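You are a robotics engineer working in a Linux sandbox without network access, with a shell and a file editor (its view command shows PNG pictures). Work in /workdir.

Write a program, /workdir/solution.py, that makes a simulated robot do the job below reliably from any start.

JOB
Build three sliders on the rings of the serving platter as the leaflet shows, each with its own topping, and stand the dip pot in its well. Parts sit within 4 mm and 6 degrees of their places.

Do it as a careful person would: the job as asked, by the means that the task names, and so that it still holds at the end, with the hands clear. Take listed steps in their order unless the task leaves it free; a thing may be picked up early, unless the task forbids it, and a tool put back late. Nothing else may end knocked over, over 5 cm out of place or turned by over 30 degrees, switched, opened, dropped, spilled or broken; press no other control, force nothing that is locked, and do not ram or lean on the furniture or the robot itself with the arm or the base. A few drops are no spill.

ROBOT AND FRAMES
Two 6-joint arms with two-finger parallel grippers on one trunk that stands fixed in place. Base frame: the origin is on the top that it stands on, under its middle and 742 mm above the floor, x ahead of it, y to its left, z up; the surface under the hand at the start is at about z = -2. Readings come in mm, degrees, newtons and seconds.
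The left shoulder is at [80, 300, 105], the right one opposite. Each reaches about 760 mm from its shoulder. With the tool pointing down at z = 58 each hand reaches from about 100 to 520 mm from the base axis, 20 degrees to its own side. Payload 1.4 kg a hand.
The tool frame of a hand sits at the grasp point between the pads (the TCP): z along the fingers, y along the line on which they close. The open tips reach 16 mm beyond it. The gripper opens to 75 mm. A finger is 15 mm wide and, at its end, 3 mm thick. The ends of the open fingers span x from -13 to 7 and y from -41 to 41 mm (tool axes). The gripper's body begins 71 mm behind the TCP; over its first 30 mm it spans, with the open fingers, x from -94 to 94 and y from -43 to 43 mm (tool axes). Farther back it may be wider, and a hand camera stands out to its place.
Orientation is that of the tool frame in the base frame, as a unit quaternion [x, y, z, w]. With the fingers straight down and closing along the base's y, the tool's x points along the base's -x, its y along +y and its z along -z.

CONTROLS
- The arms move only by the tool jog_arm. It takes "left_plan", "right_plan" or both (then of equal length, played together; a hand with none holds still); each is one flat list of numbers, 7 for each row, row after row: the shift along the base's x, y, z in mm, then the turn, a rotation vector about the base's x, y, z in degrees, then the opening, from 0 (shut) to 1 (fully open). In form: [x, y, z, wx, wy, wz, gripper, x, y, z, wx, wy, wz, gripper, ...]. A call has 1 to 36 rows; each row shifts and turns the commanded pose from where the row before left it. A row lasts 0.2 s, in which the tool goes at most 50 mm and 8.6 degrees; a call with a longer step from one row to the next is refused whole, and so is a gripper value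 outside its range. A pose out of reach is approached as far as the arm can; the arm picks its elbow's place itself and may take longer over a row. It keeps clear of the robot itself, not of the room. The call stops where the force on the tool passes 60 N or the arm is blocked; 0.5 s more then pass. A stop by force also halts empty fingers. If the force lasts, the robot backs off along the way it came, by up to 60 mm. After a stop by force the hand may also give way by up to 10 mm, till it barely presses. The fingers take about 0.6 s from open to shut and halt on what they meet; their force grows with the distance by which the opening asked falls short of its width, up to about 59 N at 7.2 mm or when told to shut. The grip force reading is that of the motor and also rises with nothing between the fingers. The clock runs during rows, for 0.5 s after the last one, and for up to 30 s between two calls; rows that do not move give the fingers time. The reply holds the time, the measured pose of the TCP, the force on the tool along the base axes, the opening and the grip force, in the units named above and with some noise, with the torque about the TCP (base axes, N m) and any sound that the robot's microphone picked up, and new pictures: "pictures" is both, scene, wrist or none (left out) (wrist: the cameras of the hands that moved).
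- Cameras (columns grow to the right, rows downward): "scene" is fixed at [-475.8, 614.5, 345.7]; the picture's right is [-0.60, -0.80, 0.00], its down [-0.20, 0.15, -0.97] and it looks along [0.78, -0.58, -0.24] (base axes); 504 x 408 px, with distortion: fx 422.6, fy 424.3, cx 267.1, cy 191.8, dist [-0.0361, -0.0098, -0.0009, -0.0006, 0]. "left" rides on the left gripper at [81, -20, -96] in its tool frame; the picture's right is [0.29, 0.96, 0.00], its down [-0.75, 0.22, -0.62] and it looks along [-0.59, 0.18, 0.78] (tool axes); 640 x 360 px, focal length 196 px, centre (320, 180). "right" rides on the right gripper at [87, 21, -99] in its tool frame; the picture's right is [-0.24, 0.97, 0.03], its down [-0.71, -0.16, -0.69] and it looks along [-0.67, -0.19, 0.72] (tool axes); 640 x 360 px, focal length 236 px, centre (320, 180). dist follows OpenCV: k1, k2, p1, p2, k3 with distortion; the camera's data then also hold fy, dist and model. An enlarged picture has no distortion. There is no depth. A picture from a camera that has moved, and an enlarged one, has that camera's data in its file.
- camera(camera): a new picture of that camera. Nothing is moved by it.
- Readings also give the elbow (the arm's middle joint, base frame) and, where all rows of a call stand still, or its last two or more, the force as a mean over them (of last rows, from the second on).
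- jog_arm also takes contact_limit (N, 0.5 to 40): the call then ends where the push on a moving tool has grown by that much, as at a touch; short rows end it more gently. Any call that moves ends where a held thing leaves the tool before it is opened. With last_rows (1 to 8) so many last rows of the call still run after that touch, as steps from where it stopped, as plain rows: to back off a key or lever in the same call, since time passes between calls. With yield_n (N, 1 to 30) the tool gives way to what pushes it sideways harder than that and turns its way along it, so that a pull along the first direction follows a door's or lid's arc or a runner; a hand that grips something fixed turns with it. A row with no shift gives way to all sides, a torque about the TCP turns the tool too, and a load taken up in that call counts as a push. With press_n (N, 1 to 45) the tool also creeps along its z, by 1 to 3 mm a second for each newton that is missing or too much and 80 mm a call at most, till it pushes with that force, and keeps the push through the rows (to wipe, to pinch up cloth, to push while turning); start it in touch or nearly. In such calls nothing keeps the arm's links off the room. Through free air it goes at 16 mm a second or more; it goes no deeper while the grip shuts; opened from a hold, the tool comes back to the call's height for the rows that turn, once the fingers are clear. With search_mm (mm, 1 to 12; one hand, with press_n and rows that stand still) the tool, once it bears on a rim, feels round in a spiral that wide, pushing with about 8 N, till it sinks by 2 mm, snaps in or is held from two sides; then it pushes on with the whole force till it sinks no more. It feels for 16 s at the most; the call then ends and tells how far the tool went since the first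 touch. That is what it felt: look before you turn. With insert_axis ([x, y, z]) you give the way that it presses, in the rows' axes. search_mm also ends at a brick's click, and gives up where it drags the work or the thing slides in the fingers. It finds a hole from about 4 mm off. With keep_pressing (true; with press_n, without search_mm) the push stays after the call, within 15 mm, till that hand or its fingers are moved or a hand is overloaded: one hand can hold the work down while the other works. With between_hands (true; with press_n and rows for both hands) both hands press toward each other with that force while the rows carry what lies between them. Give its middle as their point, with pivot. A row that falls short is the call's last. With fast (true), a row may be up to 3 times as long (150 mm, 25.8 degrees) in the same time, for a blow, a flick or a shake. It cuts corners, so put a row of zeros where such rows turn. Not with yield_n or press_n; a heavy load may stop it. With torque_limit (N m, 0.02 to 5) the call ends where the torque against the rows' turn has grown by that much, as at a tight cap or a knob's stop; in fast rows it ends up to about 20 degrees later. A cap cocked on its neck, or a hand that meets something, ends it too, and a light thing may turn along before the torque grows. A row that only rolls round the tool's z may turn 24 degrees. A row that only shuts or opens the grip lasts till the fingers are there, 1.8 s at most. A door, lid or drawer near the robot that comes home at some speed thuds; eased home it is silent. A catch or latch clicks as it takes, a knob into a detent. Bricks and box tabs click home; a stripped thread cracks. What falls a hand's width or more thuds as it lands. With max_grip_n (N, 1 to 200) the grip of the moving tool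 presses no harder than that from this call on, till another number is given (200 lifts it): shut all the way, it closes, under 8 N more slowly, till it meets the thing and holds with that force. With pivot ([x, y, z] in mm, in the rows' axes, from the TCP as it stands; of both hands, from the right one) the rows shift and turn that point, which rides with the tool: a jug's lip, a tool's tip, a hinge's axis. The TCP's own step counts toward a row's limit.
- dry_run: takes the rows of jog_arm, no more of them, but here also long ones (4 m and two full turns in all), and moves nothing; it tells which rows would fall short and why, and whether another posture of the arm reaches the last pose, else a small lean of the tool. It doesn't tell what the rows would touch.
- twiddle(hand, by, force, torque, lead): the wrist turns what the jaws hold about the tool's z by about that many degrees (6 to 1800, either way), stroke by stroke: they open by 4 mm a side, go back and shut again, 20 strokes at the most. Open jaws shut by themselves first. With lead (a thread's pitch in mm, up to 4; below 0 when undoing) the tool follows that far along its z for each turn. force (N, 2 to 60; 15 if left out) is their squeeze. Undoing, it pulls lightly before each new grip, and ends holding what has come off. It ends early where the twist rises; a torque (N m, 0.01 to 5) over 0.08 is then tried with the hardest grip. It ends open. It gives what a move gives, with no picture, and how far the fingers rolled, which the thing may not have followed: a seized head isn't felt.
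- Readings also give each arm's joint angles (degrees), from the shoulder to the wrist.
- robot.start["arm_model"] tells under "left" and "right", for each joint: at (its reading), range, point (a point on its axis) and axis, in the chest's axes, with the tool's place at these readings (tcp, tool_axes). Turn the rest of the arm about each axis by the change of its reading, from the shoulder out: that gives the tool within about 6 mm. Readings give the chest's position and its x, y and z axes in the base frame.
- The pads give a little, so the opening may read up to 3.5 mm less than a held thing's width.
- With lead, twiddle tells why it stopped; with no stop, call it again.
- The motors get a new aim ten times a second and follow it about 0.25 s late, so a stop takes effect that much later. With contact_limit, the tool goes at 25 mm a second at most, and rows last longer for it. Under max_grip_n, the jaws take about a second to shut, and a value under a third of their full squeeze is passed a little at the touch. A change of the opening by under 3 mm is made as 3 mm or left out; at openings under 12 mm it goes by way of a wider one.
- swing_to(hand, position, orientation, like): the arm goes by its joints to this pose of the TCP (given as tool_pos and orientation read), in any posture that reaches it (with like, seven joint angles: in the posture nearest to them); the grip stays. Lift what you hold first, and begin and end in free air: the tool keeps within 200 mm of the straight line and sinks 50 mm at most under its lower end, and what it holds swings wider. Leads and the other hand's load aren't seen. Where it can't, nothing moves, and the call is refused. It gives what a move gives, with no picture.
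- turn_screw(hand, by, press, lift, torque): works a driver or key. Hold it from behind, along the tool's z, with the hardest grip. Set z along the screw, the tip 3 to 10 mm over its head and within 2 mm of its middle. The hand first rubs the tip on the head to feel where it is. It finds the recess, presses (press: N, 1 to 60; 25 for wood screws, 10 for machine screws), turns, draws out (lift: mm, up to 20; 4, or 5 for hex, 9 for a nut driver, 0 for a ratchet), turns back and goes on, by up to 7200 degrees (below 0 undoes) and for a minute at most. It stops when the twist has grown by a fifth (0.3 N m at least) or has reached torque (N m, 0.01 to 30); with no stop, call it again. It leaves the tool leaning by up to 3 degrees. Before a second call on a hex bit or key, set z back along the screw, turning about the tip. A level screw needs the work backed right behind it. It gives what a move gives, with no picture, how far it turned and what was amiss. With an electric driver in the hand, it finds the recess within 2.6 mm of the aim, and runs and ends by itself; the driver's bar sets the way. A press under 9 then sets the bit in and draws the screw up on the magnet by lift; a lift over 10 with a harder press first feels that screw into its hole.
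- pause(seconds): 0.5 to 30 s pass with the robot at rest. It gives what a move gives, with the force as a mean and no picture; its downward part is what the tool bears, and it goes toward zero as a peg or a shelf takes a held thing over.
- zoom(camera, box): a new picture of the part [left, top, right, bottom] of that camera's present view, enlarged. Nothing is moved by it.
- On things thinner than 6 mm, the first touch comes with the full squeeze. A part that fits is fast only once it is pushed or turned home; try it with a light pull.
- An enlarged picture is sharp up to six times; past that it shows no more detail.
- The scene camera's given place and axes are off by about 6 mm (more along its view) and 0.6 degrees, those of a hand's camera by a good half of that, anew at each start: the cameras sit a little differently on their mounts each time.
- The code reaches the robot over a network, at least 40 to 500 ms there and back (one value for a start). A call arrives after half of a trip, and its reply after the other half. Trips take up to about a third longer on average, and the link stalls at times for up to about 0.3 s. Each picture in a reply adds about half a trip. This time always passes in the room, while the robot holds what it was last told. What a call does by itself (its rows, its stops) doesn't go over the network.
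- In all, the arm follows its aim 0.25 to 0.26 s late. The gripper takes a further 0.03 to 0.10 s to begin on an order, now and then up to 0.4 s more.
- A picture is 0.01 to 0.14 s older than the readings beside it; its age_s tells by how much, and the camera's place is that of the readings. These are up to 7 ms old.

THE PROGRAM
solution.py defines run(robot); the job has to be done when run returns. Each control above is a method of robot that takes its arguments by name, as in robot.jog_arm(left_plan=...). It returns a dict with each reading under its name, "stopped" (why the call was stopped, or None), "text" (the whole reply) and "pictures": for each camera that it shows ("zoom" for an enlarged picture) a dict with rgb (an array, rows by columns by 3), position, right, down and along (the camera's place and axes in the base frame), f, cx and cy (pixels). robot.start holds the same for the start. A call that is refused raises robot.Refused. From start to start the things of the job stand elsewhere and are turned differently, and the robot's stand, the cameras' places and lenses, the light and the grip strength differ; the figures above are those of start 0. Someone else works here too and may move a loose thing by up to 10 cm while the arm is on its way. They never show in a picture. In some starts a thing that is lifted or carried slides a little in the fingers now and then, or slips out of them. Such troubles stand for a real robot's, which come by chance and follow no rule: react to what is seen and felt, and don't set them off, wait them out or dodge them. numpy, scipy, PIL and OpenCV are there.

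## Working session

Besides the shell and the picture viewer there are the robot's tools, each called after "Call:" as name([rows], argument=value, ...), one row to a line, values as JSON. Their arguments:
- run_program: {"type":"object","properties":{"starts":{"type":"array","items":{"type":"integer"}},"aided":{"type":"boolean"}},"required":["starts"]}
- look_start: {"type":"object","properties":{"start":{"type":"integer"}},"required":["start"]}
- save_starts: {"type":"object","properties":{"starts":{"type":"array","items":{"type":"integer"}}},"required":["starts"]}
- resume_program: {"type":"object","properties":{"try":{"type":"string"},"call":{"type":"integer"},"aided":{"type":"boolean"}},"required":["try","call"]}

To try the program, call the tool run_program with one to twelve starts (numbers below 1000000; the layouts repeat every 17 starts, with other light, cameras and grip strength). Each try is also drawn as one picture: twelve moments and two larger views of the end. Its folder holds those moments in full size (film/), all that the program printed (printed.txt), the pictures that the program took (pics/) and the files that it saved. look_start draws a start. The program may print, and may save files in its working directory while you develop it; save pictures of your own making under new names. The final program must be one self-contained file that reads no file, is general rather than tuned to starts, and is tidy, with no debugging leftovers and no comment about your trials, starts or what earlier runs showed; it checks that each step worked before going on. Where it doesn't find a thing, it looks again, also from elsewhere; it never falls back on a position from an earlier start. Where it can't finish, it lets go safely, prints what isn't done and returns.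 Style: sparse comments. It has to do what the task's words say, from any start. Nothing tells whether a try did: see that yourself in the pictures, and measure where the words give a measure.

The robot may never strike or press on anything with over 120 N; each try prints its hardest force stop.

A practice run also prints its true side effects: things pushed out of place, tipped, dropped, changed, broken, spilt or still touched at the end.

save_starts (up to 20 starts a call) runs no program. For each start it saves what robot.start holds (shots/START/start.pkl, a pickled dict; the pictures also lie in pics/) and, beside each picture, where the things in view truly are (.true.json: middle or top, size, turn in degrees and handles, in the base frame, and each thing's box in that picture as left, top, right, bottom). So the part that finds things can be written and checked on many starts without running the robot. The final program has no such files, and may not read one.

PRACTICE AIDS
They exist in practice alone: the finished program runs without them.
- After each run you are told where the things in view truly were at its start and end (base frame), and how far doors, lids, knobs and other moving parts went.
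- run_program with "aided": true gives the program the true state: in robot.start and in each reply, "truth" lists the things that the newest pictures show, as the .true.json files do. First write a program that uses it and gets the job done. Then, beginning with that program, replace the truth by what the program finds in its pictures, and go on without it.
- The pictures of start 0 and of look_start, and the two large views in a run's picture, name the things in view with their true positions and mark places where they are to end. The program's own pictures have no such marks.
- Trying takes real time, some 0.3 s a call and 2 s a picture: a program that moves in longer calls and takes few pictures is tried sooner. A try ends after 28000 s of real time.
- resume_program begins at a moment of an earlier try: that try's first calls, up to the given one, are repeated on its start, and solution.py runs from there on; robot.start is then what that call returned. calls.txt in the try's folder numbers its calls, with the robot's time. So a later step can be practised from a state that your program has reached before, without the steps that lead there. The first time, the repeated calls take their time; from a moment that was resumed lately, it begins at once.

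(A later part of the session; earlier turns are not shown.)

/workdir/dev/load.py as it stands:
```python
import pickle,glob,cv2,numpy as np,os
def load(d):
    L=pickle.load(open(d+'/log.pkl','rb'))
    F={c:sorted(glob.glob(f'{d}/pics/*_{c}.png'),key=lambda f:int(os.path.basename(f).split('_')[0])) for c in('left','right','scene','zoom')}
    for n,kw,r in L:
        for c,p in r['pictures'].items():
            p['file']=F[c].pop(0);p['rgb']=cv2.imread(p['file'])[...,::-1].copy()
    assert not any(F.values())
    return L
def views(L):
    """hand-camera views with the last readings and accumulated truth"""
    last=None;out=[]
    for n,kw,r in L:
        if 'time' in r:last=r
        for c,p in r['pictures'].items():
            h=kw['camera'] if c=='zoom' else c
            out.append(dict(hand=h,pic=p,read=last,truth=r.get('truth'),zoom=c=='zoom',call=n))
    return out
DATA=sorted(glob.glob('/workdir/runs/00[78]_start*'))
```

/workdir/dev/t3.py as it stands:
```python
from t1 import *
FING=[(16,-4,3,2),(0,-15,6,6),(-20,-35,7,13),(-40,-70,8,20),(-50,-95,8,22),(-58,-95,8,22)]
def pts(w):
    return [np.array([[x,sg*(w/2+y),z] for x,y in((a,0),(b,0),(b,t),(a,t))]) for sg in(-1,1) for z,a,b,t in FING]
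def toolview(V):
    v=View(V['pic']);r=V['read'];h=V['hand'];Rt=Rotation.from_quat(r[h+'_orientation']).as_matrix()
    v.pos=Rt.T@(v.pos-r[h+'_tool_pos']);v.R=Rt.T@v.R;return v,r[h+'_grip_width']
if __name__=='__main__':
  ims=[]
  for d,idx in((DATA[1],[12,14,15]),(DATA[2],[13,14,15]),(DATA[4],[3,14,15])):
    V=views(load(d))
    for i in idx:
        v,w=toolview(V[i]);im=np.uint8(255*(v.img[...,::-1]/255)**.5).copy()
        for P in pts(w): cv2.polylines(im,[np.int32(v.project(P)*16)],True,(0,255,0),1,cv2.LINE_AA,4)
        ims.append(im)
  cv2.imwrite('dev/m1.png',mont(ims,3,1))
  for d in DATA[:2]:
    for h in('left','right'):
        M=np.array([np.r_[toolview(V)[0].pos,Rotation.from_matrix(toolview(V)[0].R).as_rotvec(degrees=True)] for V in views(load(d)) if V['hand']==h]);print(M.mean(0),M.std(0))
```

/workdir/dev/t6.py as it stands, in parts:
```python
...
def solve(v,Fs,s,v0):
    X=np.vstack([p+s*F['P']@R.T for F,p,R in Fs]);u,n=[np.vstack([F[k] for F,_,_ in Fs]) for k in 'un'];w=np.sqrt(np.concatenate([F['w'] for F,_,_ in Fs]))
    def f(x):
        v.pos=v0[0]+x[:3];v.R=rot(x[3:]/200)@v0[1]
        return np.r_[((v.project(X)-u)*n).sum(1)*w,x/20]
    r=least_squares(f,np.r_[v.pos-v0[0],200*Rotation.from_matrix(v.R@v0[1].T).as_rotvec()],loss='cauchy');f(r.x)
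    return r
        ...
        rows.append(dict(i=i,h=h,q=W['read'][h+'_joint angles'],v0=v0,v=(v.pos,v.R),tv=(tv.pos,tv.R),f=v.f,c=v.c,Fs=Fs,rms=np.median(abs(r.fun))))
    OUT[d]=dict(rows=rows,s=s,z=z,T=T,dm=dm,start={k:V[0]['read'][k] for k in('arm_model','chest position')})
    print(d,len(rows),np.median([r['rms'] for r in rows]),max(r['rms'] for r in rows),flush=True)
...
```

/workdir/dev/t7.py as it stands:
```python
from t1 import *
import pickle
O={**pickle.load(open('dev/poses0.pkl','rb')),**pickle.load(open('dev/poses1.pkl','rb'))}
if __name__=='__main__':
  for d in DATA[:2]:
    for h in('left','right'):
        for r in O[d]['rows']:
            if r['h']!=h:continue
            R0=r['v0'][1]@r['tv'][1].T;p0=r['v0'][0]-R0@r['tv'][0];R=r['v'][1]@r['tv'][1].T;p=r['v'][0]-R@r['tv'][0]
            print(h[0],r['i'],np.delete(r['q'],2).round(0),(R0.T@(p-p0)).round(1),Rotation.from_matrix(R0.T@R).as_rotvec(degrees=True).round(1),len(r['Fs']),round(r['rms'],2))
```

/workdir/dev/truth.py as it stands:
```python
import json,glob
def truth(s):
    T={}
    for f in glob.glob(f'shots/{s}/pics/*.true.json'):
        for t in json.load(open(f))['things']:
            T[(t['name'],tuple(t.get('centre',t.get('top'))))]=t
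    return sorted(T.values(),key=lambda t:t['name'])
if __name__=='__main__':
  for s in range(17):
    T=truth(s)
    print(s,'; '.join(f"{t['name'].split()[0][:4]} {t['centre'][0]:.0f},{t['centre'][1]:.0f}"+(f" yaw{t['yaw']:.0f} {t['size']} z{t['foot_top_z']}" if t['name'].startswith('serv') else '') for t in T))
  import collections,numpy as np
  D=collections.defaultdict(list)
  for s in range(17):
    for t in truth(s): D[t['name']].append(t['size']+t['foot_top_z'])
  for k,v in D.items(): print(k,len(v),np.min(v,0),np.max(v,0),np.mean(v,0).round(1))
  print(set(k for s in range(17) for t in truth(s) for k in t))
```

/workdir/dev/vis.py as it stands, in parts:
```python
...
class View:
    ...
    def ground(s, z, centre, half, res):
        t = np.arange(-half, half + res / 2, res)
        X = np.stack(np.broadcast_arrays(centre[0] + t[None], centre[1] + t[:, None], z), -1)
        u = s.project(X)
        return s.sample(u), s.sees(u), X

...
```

```bash
cd /workdir
cat > dev/t11.py <<'E'
from t7 import *
rows={k:[] for k in PROFILE}
for d in DATA:
    V=views(load(d));s=O[d]['s']
    for k in PROFILE:
        best=None
        for r in O[d]['rows']:
            if not 3<=r['i']<=8:continue
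            for F,p,R in r['Fs']:
                if F['kind']==k and F['seen']>.95 and (best is None or F['px'].mean()>best[0]):best=(F['px'].mean(),r,p)
        if best is None: rows[k].append(np.zeros((91,91,3),np.uint8));continue
        _,r,p=best;v=View(V[r['i']]['pic'],*r['v']);im=v.ground(p[2]+s*PROFILE[k][-1][1]*(.6 if k=='top' else 1),p,45,1)[0]
        rows[k].append(np.uint8(im[...,::-1]))
cv2.imwrite('dev/m1.png',np.vstack([np.hstack(r) for r in rows.values()]))
E
python3 dev/t11.py
```

```text
(no output)
```

View /workdir/dev/m1.png

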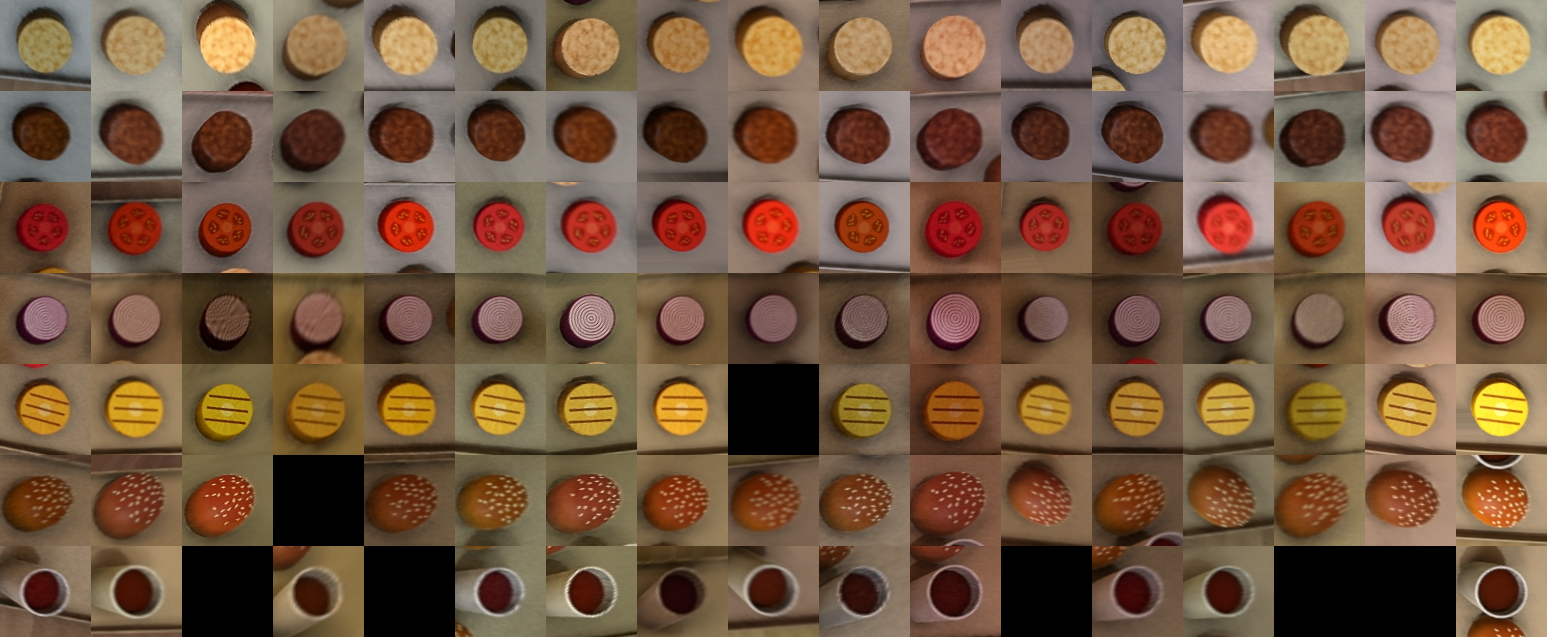

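```bash
mkdir -p /workdir/dev/src && cd /workdir/dev/src && cat > a_head.py <<'E'
"""Build three sliders on the serving platter and stand the dip pot in its well.

The hand cameras fit the outlines of the parts and the platter. All fits go into one
adjustment that finds the things, their common size and the errors of the arms together.
"""
from itertools import combinations, product
from types import SimpleNamespace

import cv2
import numpy as np
from numpy.linalg import inv, norm, solve
from scipy.ndimage import gaussian_filter1d
from scipy.optimize import least_squares, linear_sum_assignment
from scipy.spatial.transform import Rotation

DEG = np.pi / 180
UP = np.array([0., 0., 1.])
DOWN = np.diag([-1., 1., -1.])

# Shapes in mm at nominal size, as (radius, height) from the foot up.
PROFILE = {
    'dip pot': [(21.5, 0), (23, 2), (26, 35), (25.2, 36)],
    'bottom bun': [(26.5, 0), (28.5, 2.5), (29, 6), (29, 14.5), (28.3, 16)],
    'patty': [(25.5, 0), (27.5, 2), (28, 5), (28, 9), (27.5, 12), (25.5, 14)],
    'tomato': [(25, 0), (26, 2), (26, 8), (25, 10)],
    'onion': [(24, 0), (25, 2), (25, 8), (24, 10)],
    'pineapple': [(26.8, 0), (27.5, 1.5), (27.5, 9.5), (26.8, 11)],
    'top bun': [(27.5, 0), (29, 3), (29, 9), (27.5, 14.5), (24, 19.5), (19, 23.5), (12, 26.5), (4, 28)],
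}
KINDS = list(PROFILE)
HEIGHT = {kind: shape[-1][1] for kind, shape in PROFILE.items()}
RADIUS = {kind: max(shape)[0] for kind, shape in PROFILE.items()}
RIM = {'dip pot': (23.8, 35.3), 'bottom bun': (28.3, 16), 'tomato': (25.2, 10), 'onion': (22.8, 10),
       'pineapple': (26.8, 11)}
SAUCE = (23.2, 29)
TRAY_FLOOR, TRAY_RIM = 3.8, 12.

# The platter's frame lies in the middle of its top.
BOARD, BOARD_HEIGHT = np.array([150., 80., 0.]), 18.
RINGS, RING_RADIUS = np.array([[-96., -32, 0], [0, -32, 0], [96, -32, 0]]), 33.
WELL, WELL_RADIUS, WELL_DEPTH = np.array([48., 45, 0]), 24.2, 7.

# The leaflet: the pot first, then these layers, each listed from the ring farthest from the well.
LAYERS = [['bottom bun'] * 3, ['patty'] * 3, ['tomato', 'onion', 'pineapple'], ['top bun'] * 3]
KIT = ['dip pot'] + sum(LAYERS, [])

# Sections of a finger in the tool frame: z, least x, greatest x, thickness.
FINGER = [(16, -7, 4.3, 2.6), (-8, -27, 3.3, 8), (-20, -38, 5, 13), (-40, -70, 8, 20), (-50, -95, 9, 23),
          (-62, -95, 9, 25)]
PAD = 0.7


def rot(v):
    return cv2.Rodrigues(np.array(v, float))[0]


def rotvec(R):
    return Rotation.from_matrix(R).as_rotvec()


def skew(v):
    return np.array([[0, -v[2], v[1]], [v[2], 0, -v[0]], [-v[1], v[0], 0]])


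def lever(v):
    """Maps a small shift and turn at one point to those at a point v away."""
    M = np.eye(6)
    M[:3, 3:] = -skew(v)
    return M


def twice(R):
    M = np.zeros((6, 6))
    M[:3, :3] = M[3:, 3:] = R
    return M


def lean(axis):
    """The least rotation that takes the vertical to this axis."""
    v = np.cross(UP, axis)
    return rot(v / (norm(v) + 1e-12) * np.arctan2(norm(v), axis[2]))


def apart(a, b):
    return norm(a[..., :2] - b[..., :2], axis=-1)


def circle(radius, z, n):
    a = (np.arange(n) + 0.5) * 2 * np.pi / n
    e = np.column_stack([np.cos(a), np.sin(a), 0 * a])
    return e * radius + z * UP, np.cross(UP, e)


def finger(width, side):
    return np.array([[[x, side * (width / 2 + PAD + y), z] for x, y in ((a, 0), (b, 0), (b, t), (a, t))]
                     for z, a, b, t in FINGER])


CLOUD = {kind: np.vstack([circle(r, z, 72)[0] for r, z in shape]) for kind, shape in PROFILE.items()}


class Unfinished(Exception):
    pass


E
cat > b_vision.py <<'E'
class View:
    """A hand camera's picture, with the camera's pose and a map of what hides what."""

    def __init__(self, picture):
        self.image = picture['rgb'].astype(np.float32)
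        self.f, self.centre = picture['f'], np.array([picture['cx'], picture['cy']]) - 0.5
        self.p = np.array(picture['position'], float)
        self.R = rot(rotvec(np.column_stack([picture['right'], picture['down'], picture['along']])))
        self.cover = np.zeros(self.image.shape[:2], np.uint8)

    def project(self, X):
        d = (X - self.p) @ self.R
        return self.centre + self.f * d[..., :2] / np.maximum(d[..., 2:], 5.)

    def sample(self, u, image=None):
        u = np.float32(u)
        return cv2.remap(self.image if image is None else image, u[..., 0], u[..., 1], cv2.INTER_LINEAR,
                         borderMode=cv2.BORDER_REPLICATE)

    def sees(self, u, rank=200):
        u = np.float32(u)
        return cv2.remap(self.cover, u[..., 0], u[..., 1], cv2.INTER_NEAREST,
                         borderValue=255).reshape(u.shape[:-1]) <= rank

    def hide(self, X, rank):
        if ((X - self.p) @ self.R[:, 2]).min() > 10:
            hull = cv2.convexHull(np.int32(np.rint(self.project(X))))
            cv2.fillConvexPoly(self.cover, hull, rank)
            cv2.polylines(self.cover, [hull], True, rank, int(self.f / 70))


def tones(rgb):
    v = np.log(rgb + 12)
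    return np.stack([np.log(rgb.mean(-1) + 12), v[..., 0] - v[..., 1], v[..., 1] - v[..., 2]], -1)


def circles(view, z, centre, half, radii, least):
    """Centres of round outlines on a level plane, best first."""
    cell = 2.
    t = np.arange(-half, half + 1, cell)
    X = np.stack(np.broadcast_arrays(centre[0] + t[None], centre[1] + t[:, None], z), -1)
    u = view.project(X)
    plan = cv2.GaussianBlur(tones(view.sample(u)), (0, 0), 1) * np.float32([1, 2.5, 2.5])
    gx, gy = cv2.Sobel(plan, -1, 1, 0) / 8, cv2.Sobel(plan, -1, 0, 1) / 8
    a, b = (gx * gx - gy * gy).sum(-1), (2 * gx * gy).sum(-1)
    free = np.float32(view.sees(u))
    weight = free / (np.hypot(a, b) + 0.03 ** 2)
    n = int(max(radii) / cell) + 4
    y, x = np.mgrid[-n:n + 1, -n:n + 1] * cell
    angle, best = 2 * np.arctan2(y, x), 0
    for radius in radii:
        k = np.exp(-0.5 * ((np.hypot(x, y) - radius) / 1.6) ** 2)
        k /= k.sum()
        score = cv2.filter2D(a * weight, -1, k * np.cos(angle)) + cv2.filter2D(b * weight, -1, k * np.sin(angle))
        best = np.maximum(best, score / np.maximum(cv2.filter2D(free, -1, k), 0.75))
    peaks = (best >= cv2.dilate(best, np.ones((19, 19)))) & (best > least)
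    return X[peaks][np.argsort(-best[peaks])]


def outline(view, kind, p, R, size):
    """Points, tangents and types of the edges that a thing shows, in its own frame."""
    eye = (view.p - p) @ R / size
    if kind == 'ring':
        edges = [(*circle(RING_RADIUS, 0, 48), 'line')]
    elif kind == 'platter':
        P, T = circle(1, 0, 48)
        edges = [(c + RING_RADIUS * P, T, 'line') for c in RINGS] + [(WELL + WELL_RADIUS * P, T, 'wood')]
        corners = BOARD * [[-1, -1, 0], [1, -1, 0], [1, 1, 0], [-1, 1, 0]]
        for a, b in zip(corners, np.roll(corners, -1, 0)):
            t = np.linspace(0.04, 0.96, int(norm(b - a) / 12))[:, None]
            edges.append((a + t * (b - a), (b - a) / 300 + 0 * t, 'wood'))
    else:
        P = CLOUD[kind]
        u = view.project(p + size * P @ R.T)
        hull = cv2.convexHull(np.float32(u), returnPoints=False)[:, 0]
        hull = np.r_[hull, hull[0]]
        way = np.r_[0, np.cumsum(norm(np.diff(u[hull], axis=0), axis=1))]
        t = (np.arange(72) / 72 + [[-0.006], [0], [0.006]]) % 1 * way[-1]
        before, here, after = np.stack([np.interp(t, way, P[hull, k]) for k in range(3)], -1)
        edges = [(here, (after - before) / 2, 'step' if kind == 'dip pot' else 'colour')]
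        if kind in RIM:
            radius, z = RIM[kind]
            Q, T = circle(radius, z, 64)
            shown = (Q[:, :2] @ eye[:2] > radius * (radius + 0.25 * norm(eye))) | (kind == 'onion')
            if kind == 'dip pot':
                drop = (eye[2] - SAUCE[1]) / max(eye[2] - z, 1)
                shown = norm((eye + (Q - eye) * drop)[:, :2], axis=1) < SAUCE[0]
                S = circle(*SAUCE, 64)[0]
                inside = norm((eye + (S - eye) / drop)[:, :2], axis=1) < radius
                edges.append((S[inside], T[inside], 'colour'))
            edges.append((Q[shown], T[shown], 'step'))
    return (np.vstack([e[0] for e in edges]), np.vstack([e[1] for e in edges]),
            np.concatenate([np.full(len(e[0]), e[2]) for e in edges]))


def edge_strength(view, u, normal, types, step, count, width):
    """Edge strength across an outline, plain and as a share between 0 and 1."""
    at = u[:, None] + (np.arange(-count - 8, count + 9) * step[:, None])[..., None] * normal[:, None]
    side = (normal[:, ::-1] * [1, -1] * width[:, None])[:, None]
    strip = np.mean([view.sample(at + k * side) for k in (-1, -0.5, 0, 0.5, 1)], 0)
    mean = gaussian_filter1d(strip, 3, axis=1) + 12
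    level = norm(mean, axis=2)
    change = 4 * gaussian_filter1d(strip, 1.6, axis=1, order=1)
    grey = (change * mean).sum(2) / level
    # Shadows change brightness alone, so food is outlined mostly by its change of hue.
    hue = np.maximum((change ** 2).sum(2) - grey ** 2, 0)
    edge = np.sqrt(9 * hue + (np.where(types == 'colour', 0.3, 1)[:, None] * grey) ** 2)
    ridge = 9 * np.maximum(-gaussian_filter1d(strip.sum(2), 2.4, axis=1, order=2), 0)
    plain = np.where((types == 'line')[:, None], ridge, edge)
    return plain[:, 8:-8], (plain ** 2 / (plain ** 2 + (0.25 * level) ** 2))[:, 8:-8]


def fit(view, kind, p, R, size, reach=4., tilt=1.5, rank=200):
    """Moves a thing's outline onto the edges near it. Gives None if too little of it is in view."""
    p0, R0 = p, R
    ray = (p - view.p) / norm(p - view.p)
    prior = np.eye(6) / (tilt * DEG) ** 2
    prior[:3, :3] = inv(np.eye(3) + np.outer(ray, ray)) / reach ** 2
    for stage, tolerance in enumerate([reach] + [3.] * (2 if tilt > 5 else 0) + [2., 1.2, 0.8]):
        P, T, types = outline(view, kind, p, R, size)
        X, T = p + size * P @ R.T, T @ R.T
        u, d = view.project(X), (X - view.p) @ view.R
        n = (view.project(X + T) - view.project(X - T))[:, ::-1] * [1, -1]
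        n /= norm(n, axis=1)[:, None] + 1e-9
        shown = view.sees(u + 2.5 * n, rank) & view.sees(u - 2.5 * n, rank) & (d[:, 2] > 30)
        if shown.sum() < 20:
            return None
        X, u, d, n, types = X[shown], u[shown], d[shown], n[shown], types[shown]
        g = np.column_stack([n, -(n * d[:, :2]).sum(1) / d[:, 2]]) * (view.f / d[:, 2:]) @ view.R.T
        px = norm(g, axis=1)
        step, count, rows = np.maximum(0.3 * px, 0.5), int(5 * tolerance + 4), np.arange(len(u))
        plain, share = edge_strength(view, u, n, types, step, count, 1.2 * px)
        if stage == 0:
            t = np.linspace(-reach, reach, 2 * int(reach) + 1)
            shifts = np.stack(np.meshgrid(t, t, np.linspace(-reach, reach, 7)), -1).reshape(-1, 3) @ lean(ray).T
            k = np.clip(np.rint(shifts @ g.T / step).astype(int) + count, 0, 2 * count)
            p = p + shifts[np.argmax(share[rows, k].mean(1) - 0.02 * (shifts @ prior[:3, :3] * shifts).sum(1))]
            continue
        offset = np.arange(-count, count + 1) * step[:, None]
        limit = tolerance * np.maximum(px, 1.2)
        share[:, 1:-1] *= (plain[:, 1:-1] > plain[:, :-2]) & (plain[:, 1:-1] >= plain[:, 2:])
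        k = 1 + (share * np.exp(-0.5 * (offset / limit[:, None] / 1.5) ** 2))[:, 1:-1].argmax(1)
        a, b, c = plain[rows, k - 1], plain[rows, k], plain[rows, k + 1]
        found = offset[rows, k] + step * np.clip(0.5 * (a - c) / np.minimum(a - 2 * b + c, -1e-9), -1, 1)
        weight = share[rows, k] * np.where(types == 'wood', 0.15, 1) / (0.4 ** 2 + (0.35 * px) ** 2)
        J = np.hstack([g, np.cross(X - p, g)])
        pull, x = prior @ np.r_[p - p0, rotvec(R @ R0.T)], np.zeros(6)
        for _ in range(5):
            w = weight / (1 + ((found - J @ x) / limit / 0.7) ** 2) ** 2
            information = J.T @ (w[:, None] * J)
            x = solve(information + prior, J.T @ (w * found) - pull)
        p, R = p + x[:3], rot(x[3:]) @ R
    on_edge = (abs(found - J @ x) < 1.3 * limit) & (share[rows, k] > 0.2)
    return SimpleNamespace(kind=kind, p=p, R=R, size=size, information=information, shown=shown.mean(),
                           match=on_edge.mean(), points=u + found[:, None] * n, on_edge=on_edge)


def appearance(view, found, rank=200):
    """Brightness, two hues, light specks, dark specks and centre-to-edge contrast of a part's top."""
    radii = np.arange(3, 20, 2.)
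    z = {'dip pot': 32 + 0 * radii, 'top bun': 28 - radii ** 2 / 85}.get(found.kind, HEIGHT[found.kind] + 0 * radii)
    P = np.vstack([circle(r, h, int(3 * r))[0] for r, h in zip(radii, z)])
    u = view.project(found.p + found.size * P @ found.R.T)
    u = u[view.sees(u, rank)]
    if len(u) < 120:
        return None
    T = tones(view.sample(u[None])[0])
    dark, middle, light = np.percentile(T[:, 0], [7, 50, 93])
    return np.r_[np.median(T, 0), np.log(light - middle + 0.03), np.log(middle - dark + 0.03)]


def fingertips(view, width):
    """How far the camera sits from its stated place, from the open tips in a view given in the tool frame."""
    blurred = cv2.GaussianBlur(np.log(view.image.max(2) + 12), (0, 0), 1)
    slope = np.dstack([cv2.Sobel(blurred, -1, 1, 0), cv2.Sobel(blurred, -1, 0, 1)]) / 8
    tips, seen, scores = [], [], []
    for side in (-1, 1):
        X = finger(width, side)[:2].reshape(-1, 3)
        u = view.project(X)
        hull = cv2.convexHull(np.float32(u), returnPoints=False)[:, 0]
        points, normals = [], []
        for a, b in zip(hull, np.roll(hull, -1)):
            if min(a, b) < 4:
                d = u[b] - u[a]
                count = 16 if max(a, b) > 3 else int(norm(d) / 2) + 1
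                n = np.array([d[1], -d[0]]) / norm(d)
                points += [u[a] + (i + 0.5) / count * d for i in range(count)]
                normals += [n * np.sign(n @ (u[a] - u.mean(0)))] * count
        best = np.zeros(2)
        for t in (np.arange(-40., 41), np.linspace(-1, 1, 17)):
            shifts = best + np.stack(np.meshgrid(t, t), -1).reshape(-1, 2)
            g = view.sample(np.array(points) + shifts[:, None], slope)
            score = ((g * normals).sum(2) / (norm(g, axis=2) + 0.12)).mean(1)
            best = shifts[score.argmax()]
        tips.append(X[:4].mean(0))
        seen.append(view.project(tips[-1]) + best)
        scores.append(score.max())
    result = least_squares(lambda d: (view.project(np.array(tips) - d) - seen).ravel(), np.zeros(3))
    return result.x, min(scores) * (abs(result.fun).max() < 3 and norm(result.x) < 22)


E
cat > c_arm.py <<'E'
class Arm:
    """Kinematics of one arm, its latest readings, and the errors that separate them from the truth."""

    # Expected errors: joint zeros, joint gains, sag with reach, base shift and turn, tool shift and turn.
    SPREAD = np.r_[np.array([.7, .9, .7, 2.5, 2.5, 2.5, .15, .3, .3, .3, .5, .15, .3, .3]) * DEG,
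                   9, 7, 4, np.array([.6, .9, .3]) * DEG, 1, 1, 1, np.full(3, .4 * DEG)]

    def __init__(self, name, start):
        model, chest, real = start['arm_model'][name], np.array(start['chest position']), [0, 1, 3, 4, 5, 6]
        self.name, self.side = name, 1 if name == 'left' else -1
        self.limits = ((np.array(model['range']) - np.array(model['at'])[:, None]) * DEG)[real]
        self.points = np.array(model['point'])[real] + chest
        self.axes = np.array([a / norm(a) for a in np.array(model['axis'])[real]])
        self.tcp, self.tool = model['tcp'] + chest, rot(rotvec(np.array(model['tool_axes']).T))
        self.base = self.points[0] * [1, 1, 0]
        self.wrist = self.points[5] + self.axes[5] * ((self.points[4] - self.points[5]) @ self.axes[5])
        self.errors, self.slack = np.zeros(len(self.SPREAD)), np.zeros(6)
        self.opening, self.held = 75., None
        self.read(start)
        view = View(start['pictures'][name])
        self.stated_eye, self.eye_axes = (view.p - self.p) @ self.R, self.R.T @ view.R
        self.eye = self.stated_eye

    def read(self, reply):
        self.p = np.array(reply[self.name + '_tool_pos'], float)
        self.R = Rotation.from_quat(reply[self.name + '_orientation']).as_matrix()
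        self.width = reply[self.name + '_grip_width']

    def joints(self, p, R):
        """Joint angles, counted from those at the start, and how many degrees they stay within their limits."""
        turn = R @ self.tool.T
        wrist, rest = p + turn @ (self.wrist - self.tcp) - self.base, self.wrist - self.base
        swing = np.arctan2(wrist[1], wrist[0]) - np.arctan2(rest[1], rest[0])
        back, across = rot(-swing * UP), self.axes[1]
        plane = np.cross(across, UP) - 1j * UP
        roll_axis = back @ turn @ self.axes[5]
        yaw = np.arcsin(self.axes[5] @ across) - np.arcsin(np.clip(roll_axis @ across, -1, 1))
        pitch = np.angle((roll_axis @ plane) / (self.axes[5] @ plane))
        roll = rotvec((rot(pitch * across) @ rot(yaw * self.axes[4])).T @ back @ turn) @ self.axes[5]
        upper, fore, hand = np.diff([*self.points[1:4], self.wrist], axis=0) @ plane
        span = (back @ wrist + self.base - self.points[1]) @ plane - hand * np.exp(1j * pitch)
        cosine = (abs(span) ** 2 - abs(upper) ** 2 - abs(fore) ** 2) / (2 * abs(upper * fore))
        bend = np.arccos(np.clip(cosine, -1, 1))
        elbow = bend - np.angle(fore / upper)
        shoulder = np.angle(span / (upper + fore * np.exp(1j * elbow)))
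        q = np.array([swing * self.axes[0, 2], shoulder, elbow, pitch - shoulder - elbow, yaw, roll])
        return q, min(*(q - self.limits[:, 0]), *(self.limits[:, 1] - q), bend - 22 * DEG) / DEG

    def locate(self, q, slack):
        """The hand's true pose at these joint angles, and how it depends on the errors."""
        e = self.errors
        blend = np.hstack([np.eye(6), np.diag(q), q[1] * np.eye(6)[:, 2:4]])
        R = rot(e[17:20])
        t = self.base + e[14:17] - R @ self.base
        points, axes = [], []
        for point, axis, angle in zip(self.points, self.axes, q + blend @ e[:14]):
            points.append(R @ point + t)
            axes.append(R @ axis)
            R = R @ rot(angle * axis)
            t = points[-1] - R @ point
        p, R = R @ (self.tcp + self.tool @ e[20:23]) + t, R @ self.tool @ rot(e[23:26])
        by_joint = np.vstack([np.cross(axes, p - points).T, np.transpose(axes)])
        return p + slack[:3], rot(slack[3:]) @ R, np.hstack([by_joint @ blend, lever(p - self.base), twice(R)])

    def pose(self):
        return self.locate(self.joints(self.p, self.R)[0], self.slack)[:2]

    def reading_for(self, p, R):
        """What the arm reads when the hand truly is at this pose, and the joints' margin there."""
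        read_p, read_R = p, R
        for _ in range(4):
            q, margin = self.joints(read_p, read_R)
            true_p, true_R, _ = self.locate(q, self.slack)
            read_p, read_R = read_p + p - true_p, R @ true_R.T @ read_R
        return read_p, read_R, margin

    def bearing(self, p):
        return np.arctan2(p[1] - self.base[1], p[0] - self.base[0]) / DEG

    def station(self, outward, reach, z, tilt=0):
        bearing = self.side * outward
        return self.base + rot(bearing * DEG * UP) @ [reach, 0, z], attitude(bearing, tilt)


def attitude(yaw, tilt):
    """Fingers down, closing level, their tips leaning by tilt toward the direction yaw."""
    return rot(yaw * DEG * UP) @ rot([0, -tilt * DEG, 0]) @ DOWN


E
cd /workdir && cat > dev/t12.py <<'E'
import sys;sys.path.insert(0,'dev')
from load import *; from mont import mont
for f in('a_head','b_vision','c_arm'):exec(open(f'dev/src/{f}.py').read())
import time
np.set_printoptions(precision=2,suppress=True,linewidth=200)
O={**pickle.load(open('dev/poses0.pkl','rb')),**pickle.load(open('dev/poses1.pkl','rb'))}
NM={'bottom':'bottom bun','top':'top bun','pot':'dip pot'}
F={k:[] for k in KINDS}
for d in DATA:
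    L=load(d);V=views(L);s=O[d]['s']
    if d==DATA[0]:
      for h in('left','right'):
        a=Arm(h,L[0][2]);E=[]
        for _,_,r in L:
            if 'time' in r:
                a.read(r);q,m=a.joints(a.p,a.R);p,R=a.pose();E.append(np.r_[q/DEG-np.delete(np.array(r[h+'_joint angles'])-L[0][2]['arm_model'][h]['at'],2),p-a.p,rotvec(R@a.R.T)/DEG])
        print(np.abs(E).max(0))
    for r in O[d]['rows']:
        if r['i']>13:continue
        v=View(V[r['i']]['pic']);v.p,v.R=r['v'];R=v.R@r['tv'][1].T;p=v.p-R@r['tv'][0]
        for sd in(-1,1):
            S=finger(V[r['i']]['read'][r['h']+'_grip_width'],sd)
            for a,b in zip(S,S[1:]):v.hide(p+np.vstack([a,b])@R.T,255)
        for k,P,Rp in O[d]['T']:
            k=NM.get(k,k)
            if k=='platter' or apart(P,v.p)>300:continue
            f=fit(v,k,P,Rp,s)
            if f and f.shown>.7:
                a=appearance(v,f)
                if a is not None:F[k].append(np.r_[a,f.match,100*(norm(P-v.p)/norm(f.p-v.p)-1)])
for k,a in F.items():
    a=np.array(a);print(k.ljust(11),len(a),a.mean(0),a.std(0),np.percentile(a[:,5],[0,3,10]))
E
export OMP_NUM_THREADS=1 OPENBLAS_NUM_THREADS=1; time python3 dev/t12.py; python3 - <<'E'
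import sys;sys.path.insert(0,'dev')
from truth import *
import collections
D=collections.defaultdict(list)
for s in range(17):
    for t in truth(s):D[t['name']].append(int(t.get('yaw',0)))
for k,v in D.items():print(k,v[:17])
E
```

```text
[0.11 0.09 0.19 0.16 0.09 0.17 0.02 0.03 0.01 0.   0.   0.  ]
[0.08 0.13 0.24 0.21 0.17 0.12 0.   0.01 0.   0.   0.   0.  ]
dip pot     49 [ 3.76  1.02  0.31 -1.85 -1.78  0.81 -0.53] [0.35 0.28 0.25 0.66 0.37 0.2  1.01] [0.06 0.1  0.67]
bottom bun  226 [ 5.01  0.23  0.43 -2.31 -2.01  0.9   0.27] [0.16 0.07 0.1  0.24 0.21 0.15 1.02] [0.07 0.68 0.76]
patty       188 [ 4.1   0.64  0.44 -1.49 -1.6   1.   -2.95] [0.19 0.07 0.19 0.2  0.2  0.01 0.98] [0.86 0.96 0.99]
tomato      78 [ 4.43  1.27  0.51 -1.46 -1.43  0.96 -1.6 ] [0.16 0.21 0.42 0.1  0.17 0.05 0.74] [0.8  0.82 0.89]
onion       69 [ 4.99  0.23  0.02 -2.23 -1.96  0.96 -1.01] [0.18 0.07 0.07 0.39 0.5  0.05 0.59] [0.74 0.78 0.92]
pineapple   78 [ 4.91  0.25  1.15 -1.89 -0.65  0.97 -0.49] [0.15 0.09 0.23 0.15 0.25 0.03 0.83] [0.85 0.91 0.93]
top bun     148 [ 4.47  0.54  0.51 -0.96 -1.22  0.94 -1.47] [0.17 0.14 0.14 0.4  0.19 0.16 0.66] [0.06 0.43 0.92]
bottom bun [-145, 16, 72, 77, 155, -175, 159, 180, -113, 62, 63, -160, -94, -111, 175, -151, 99]
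cream tray [-79, -92, -88, -88, -92, -84, -97, -94, -95, -91, -92, -84, -90, -98, -96, -83, -87]
dip pot [-52, 100, 94, 25, 145, -136, 32, -143, -59, 3, -48, -150, -174, 34, 148, 162, 17]
fried patty [-84, -34, 16, -91, -41, 9, -88, -38, 12, -90, -40, 10, -90, -40, 10, -83, -33]
onion slice [-29, -42, -38, -38, -42, -34, -47, -44, -45, -41, -42, -34, -40, -48, -46, -33, -37]
pineapple slice [21, 8, 12, 12, 8, 16, 3, 6, 5, 9, 8, 16, 10, 2, 4, 17, 13]
serving platter [-17, -44, -155, 95, 85, -25, -8, -22, 16, -157, -19, -170, -179, 171, -171, -168, 9]
sesame top bun [149, -150, -59, 18, 169, -91, 26, 52, 112, -92, 102, 68, -92, -86, 117, -170, -49]
tomato slice [22, -155, 36, -55, -115, -152, -59, 6, -7, 137, 149, 125, 49, -7, 17, -102, -63]
white tray [-84, -91, -90, -88, -94, -96, -87, -92, -89, -83, -97, -97, -83, -85]
napkin [0, 0]
slider platter leaflet [-83, -96]
real	0m15.558s
user	0m13.749s
sys	0m0.571s
```

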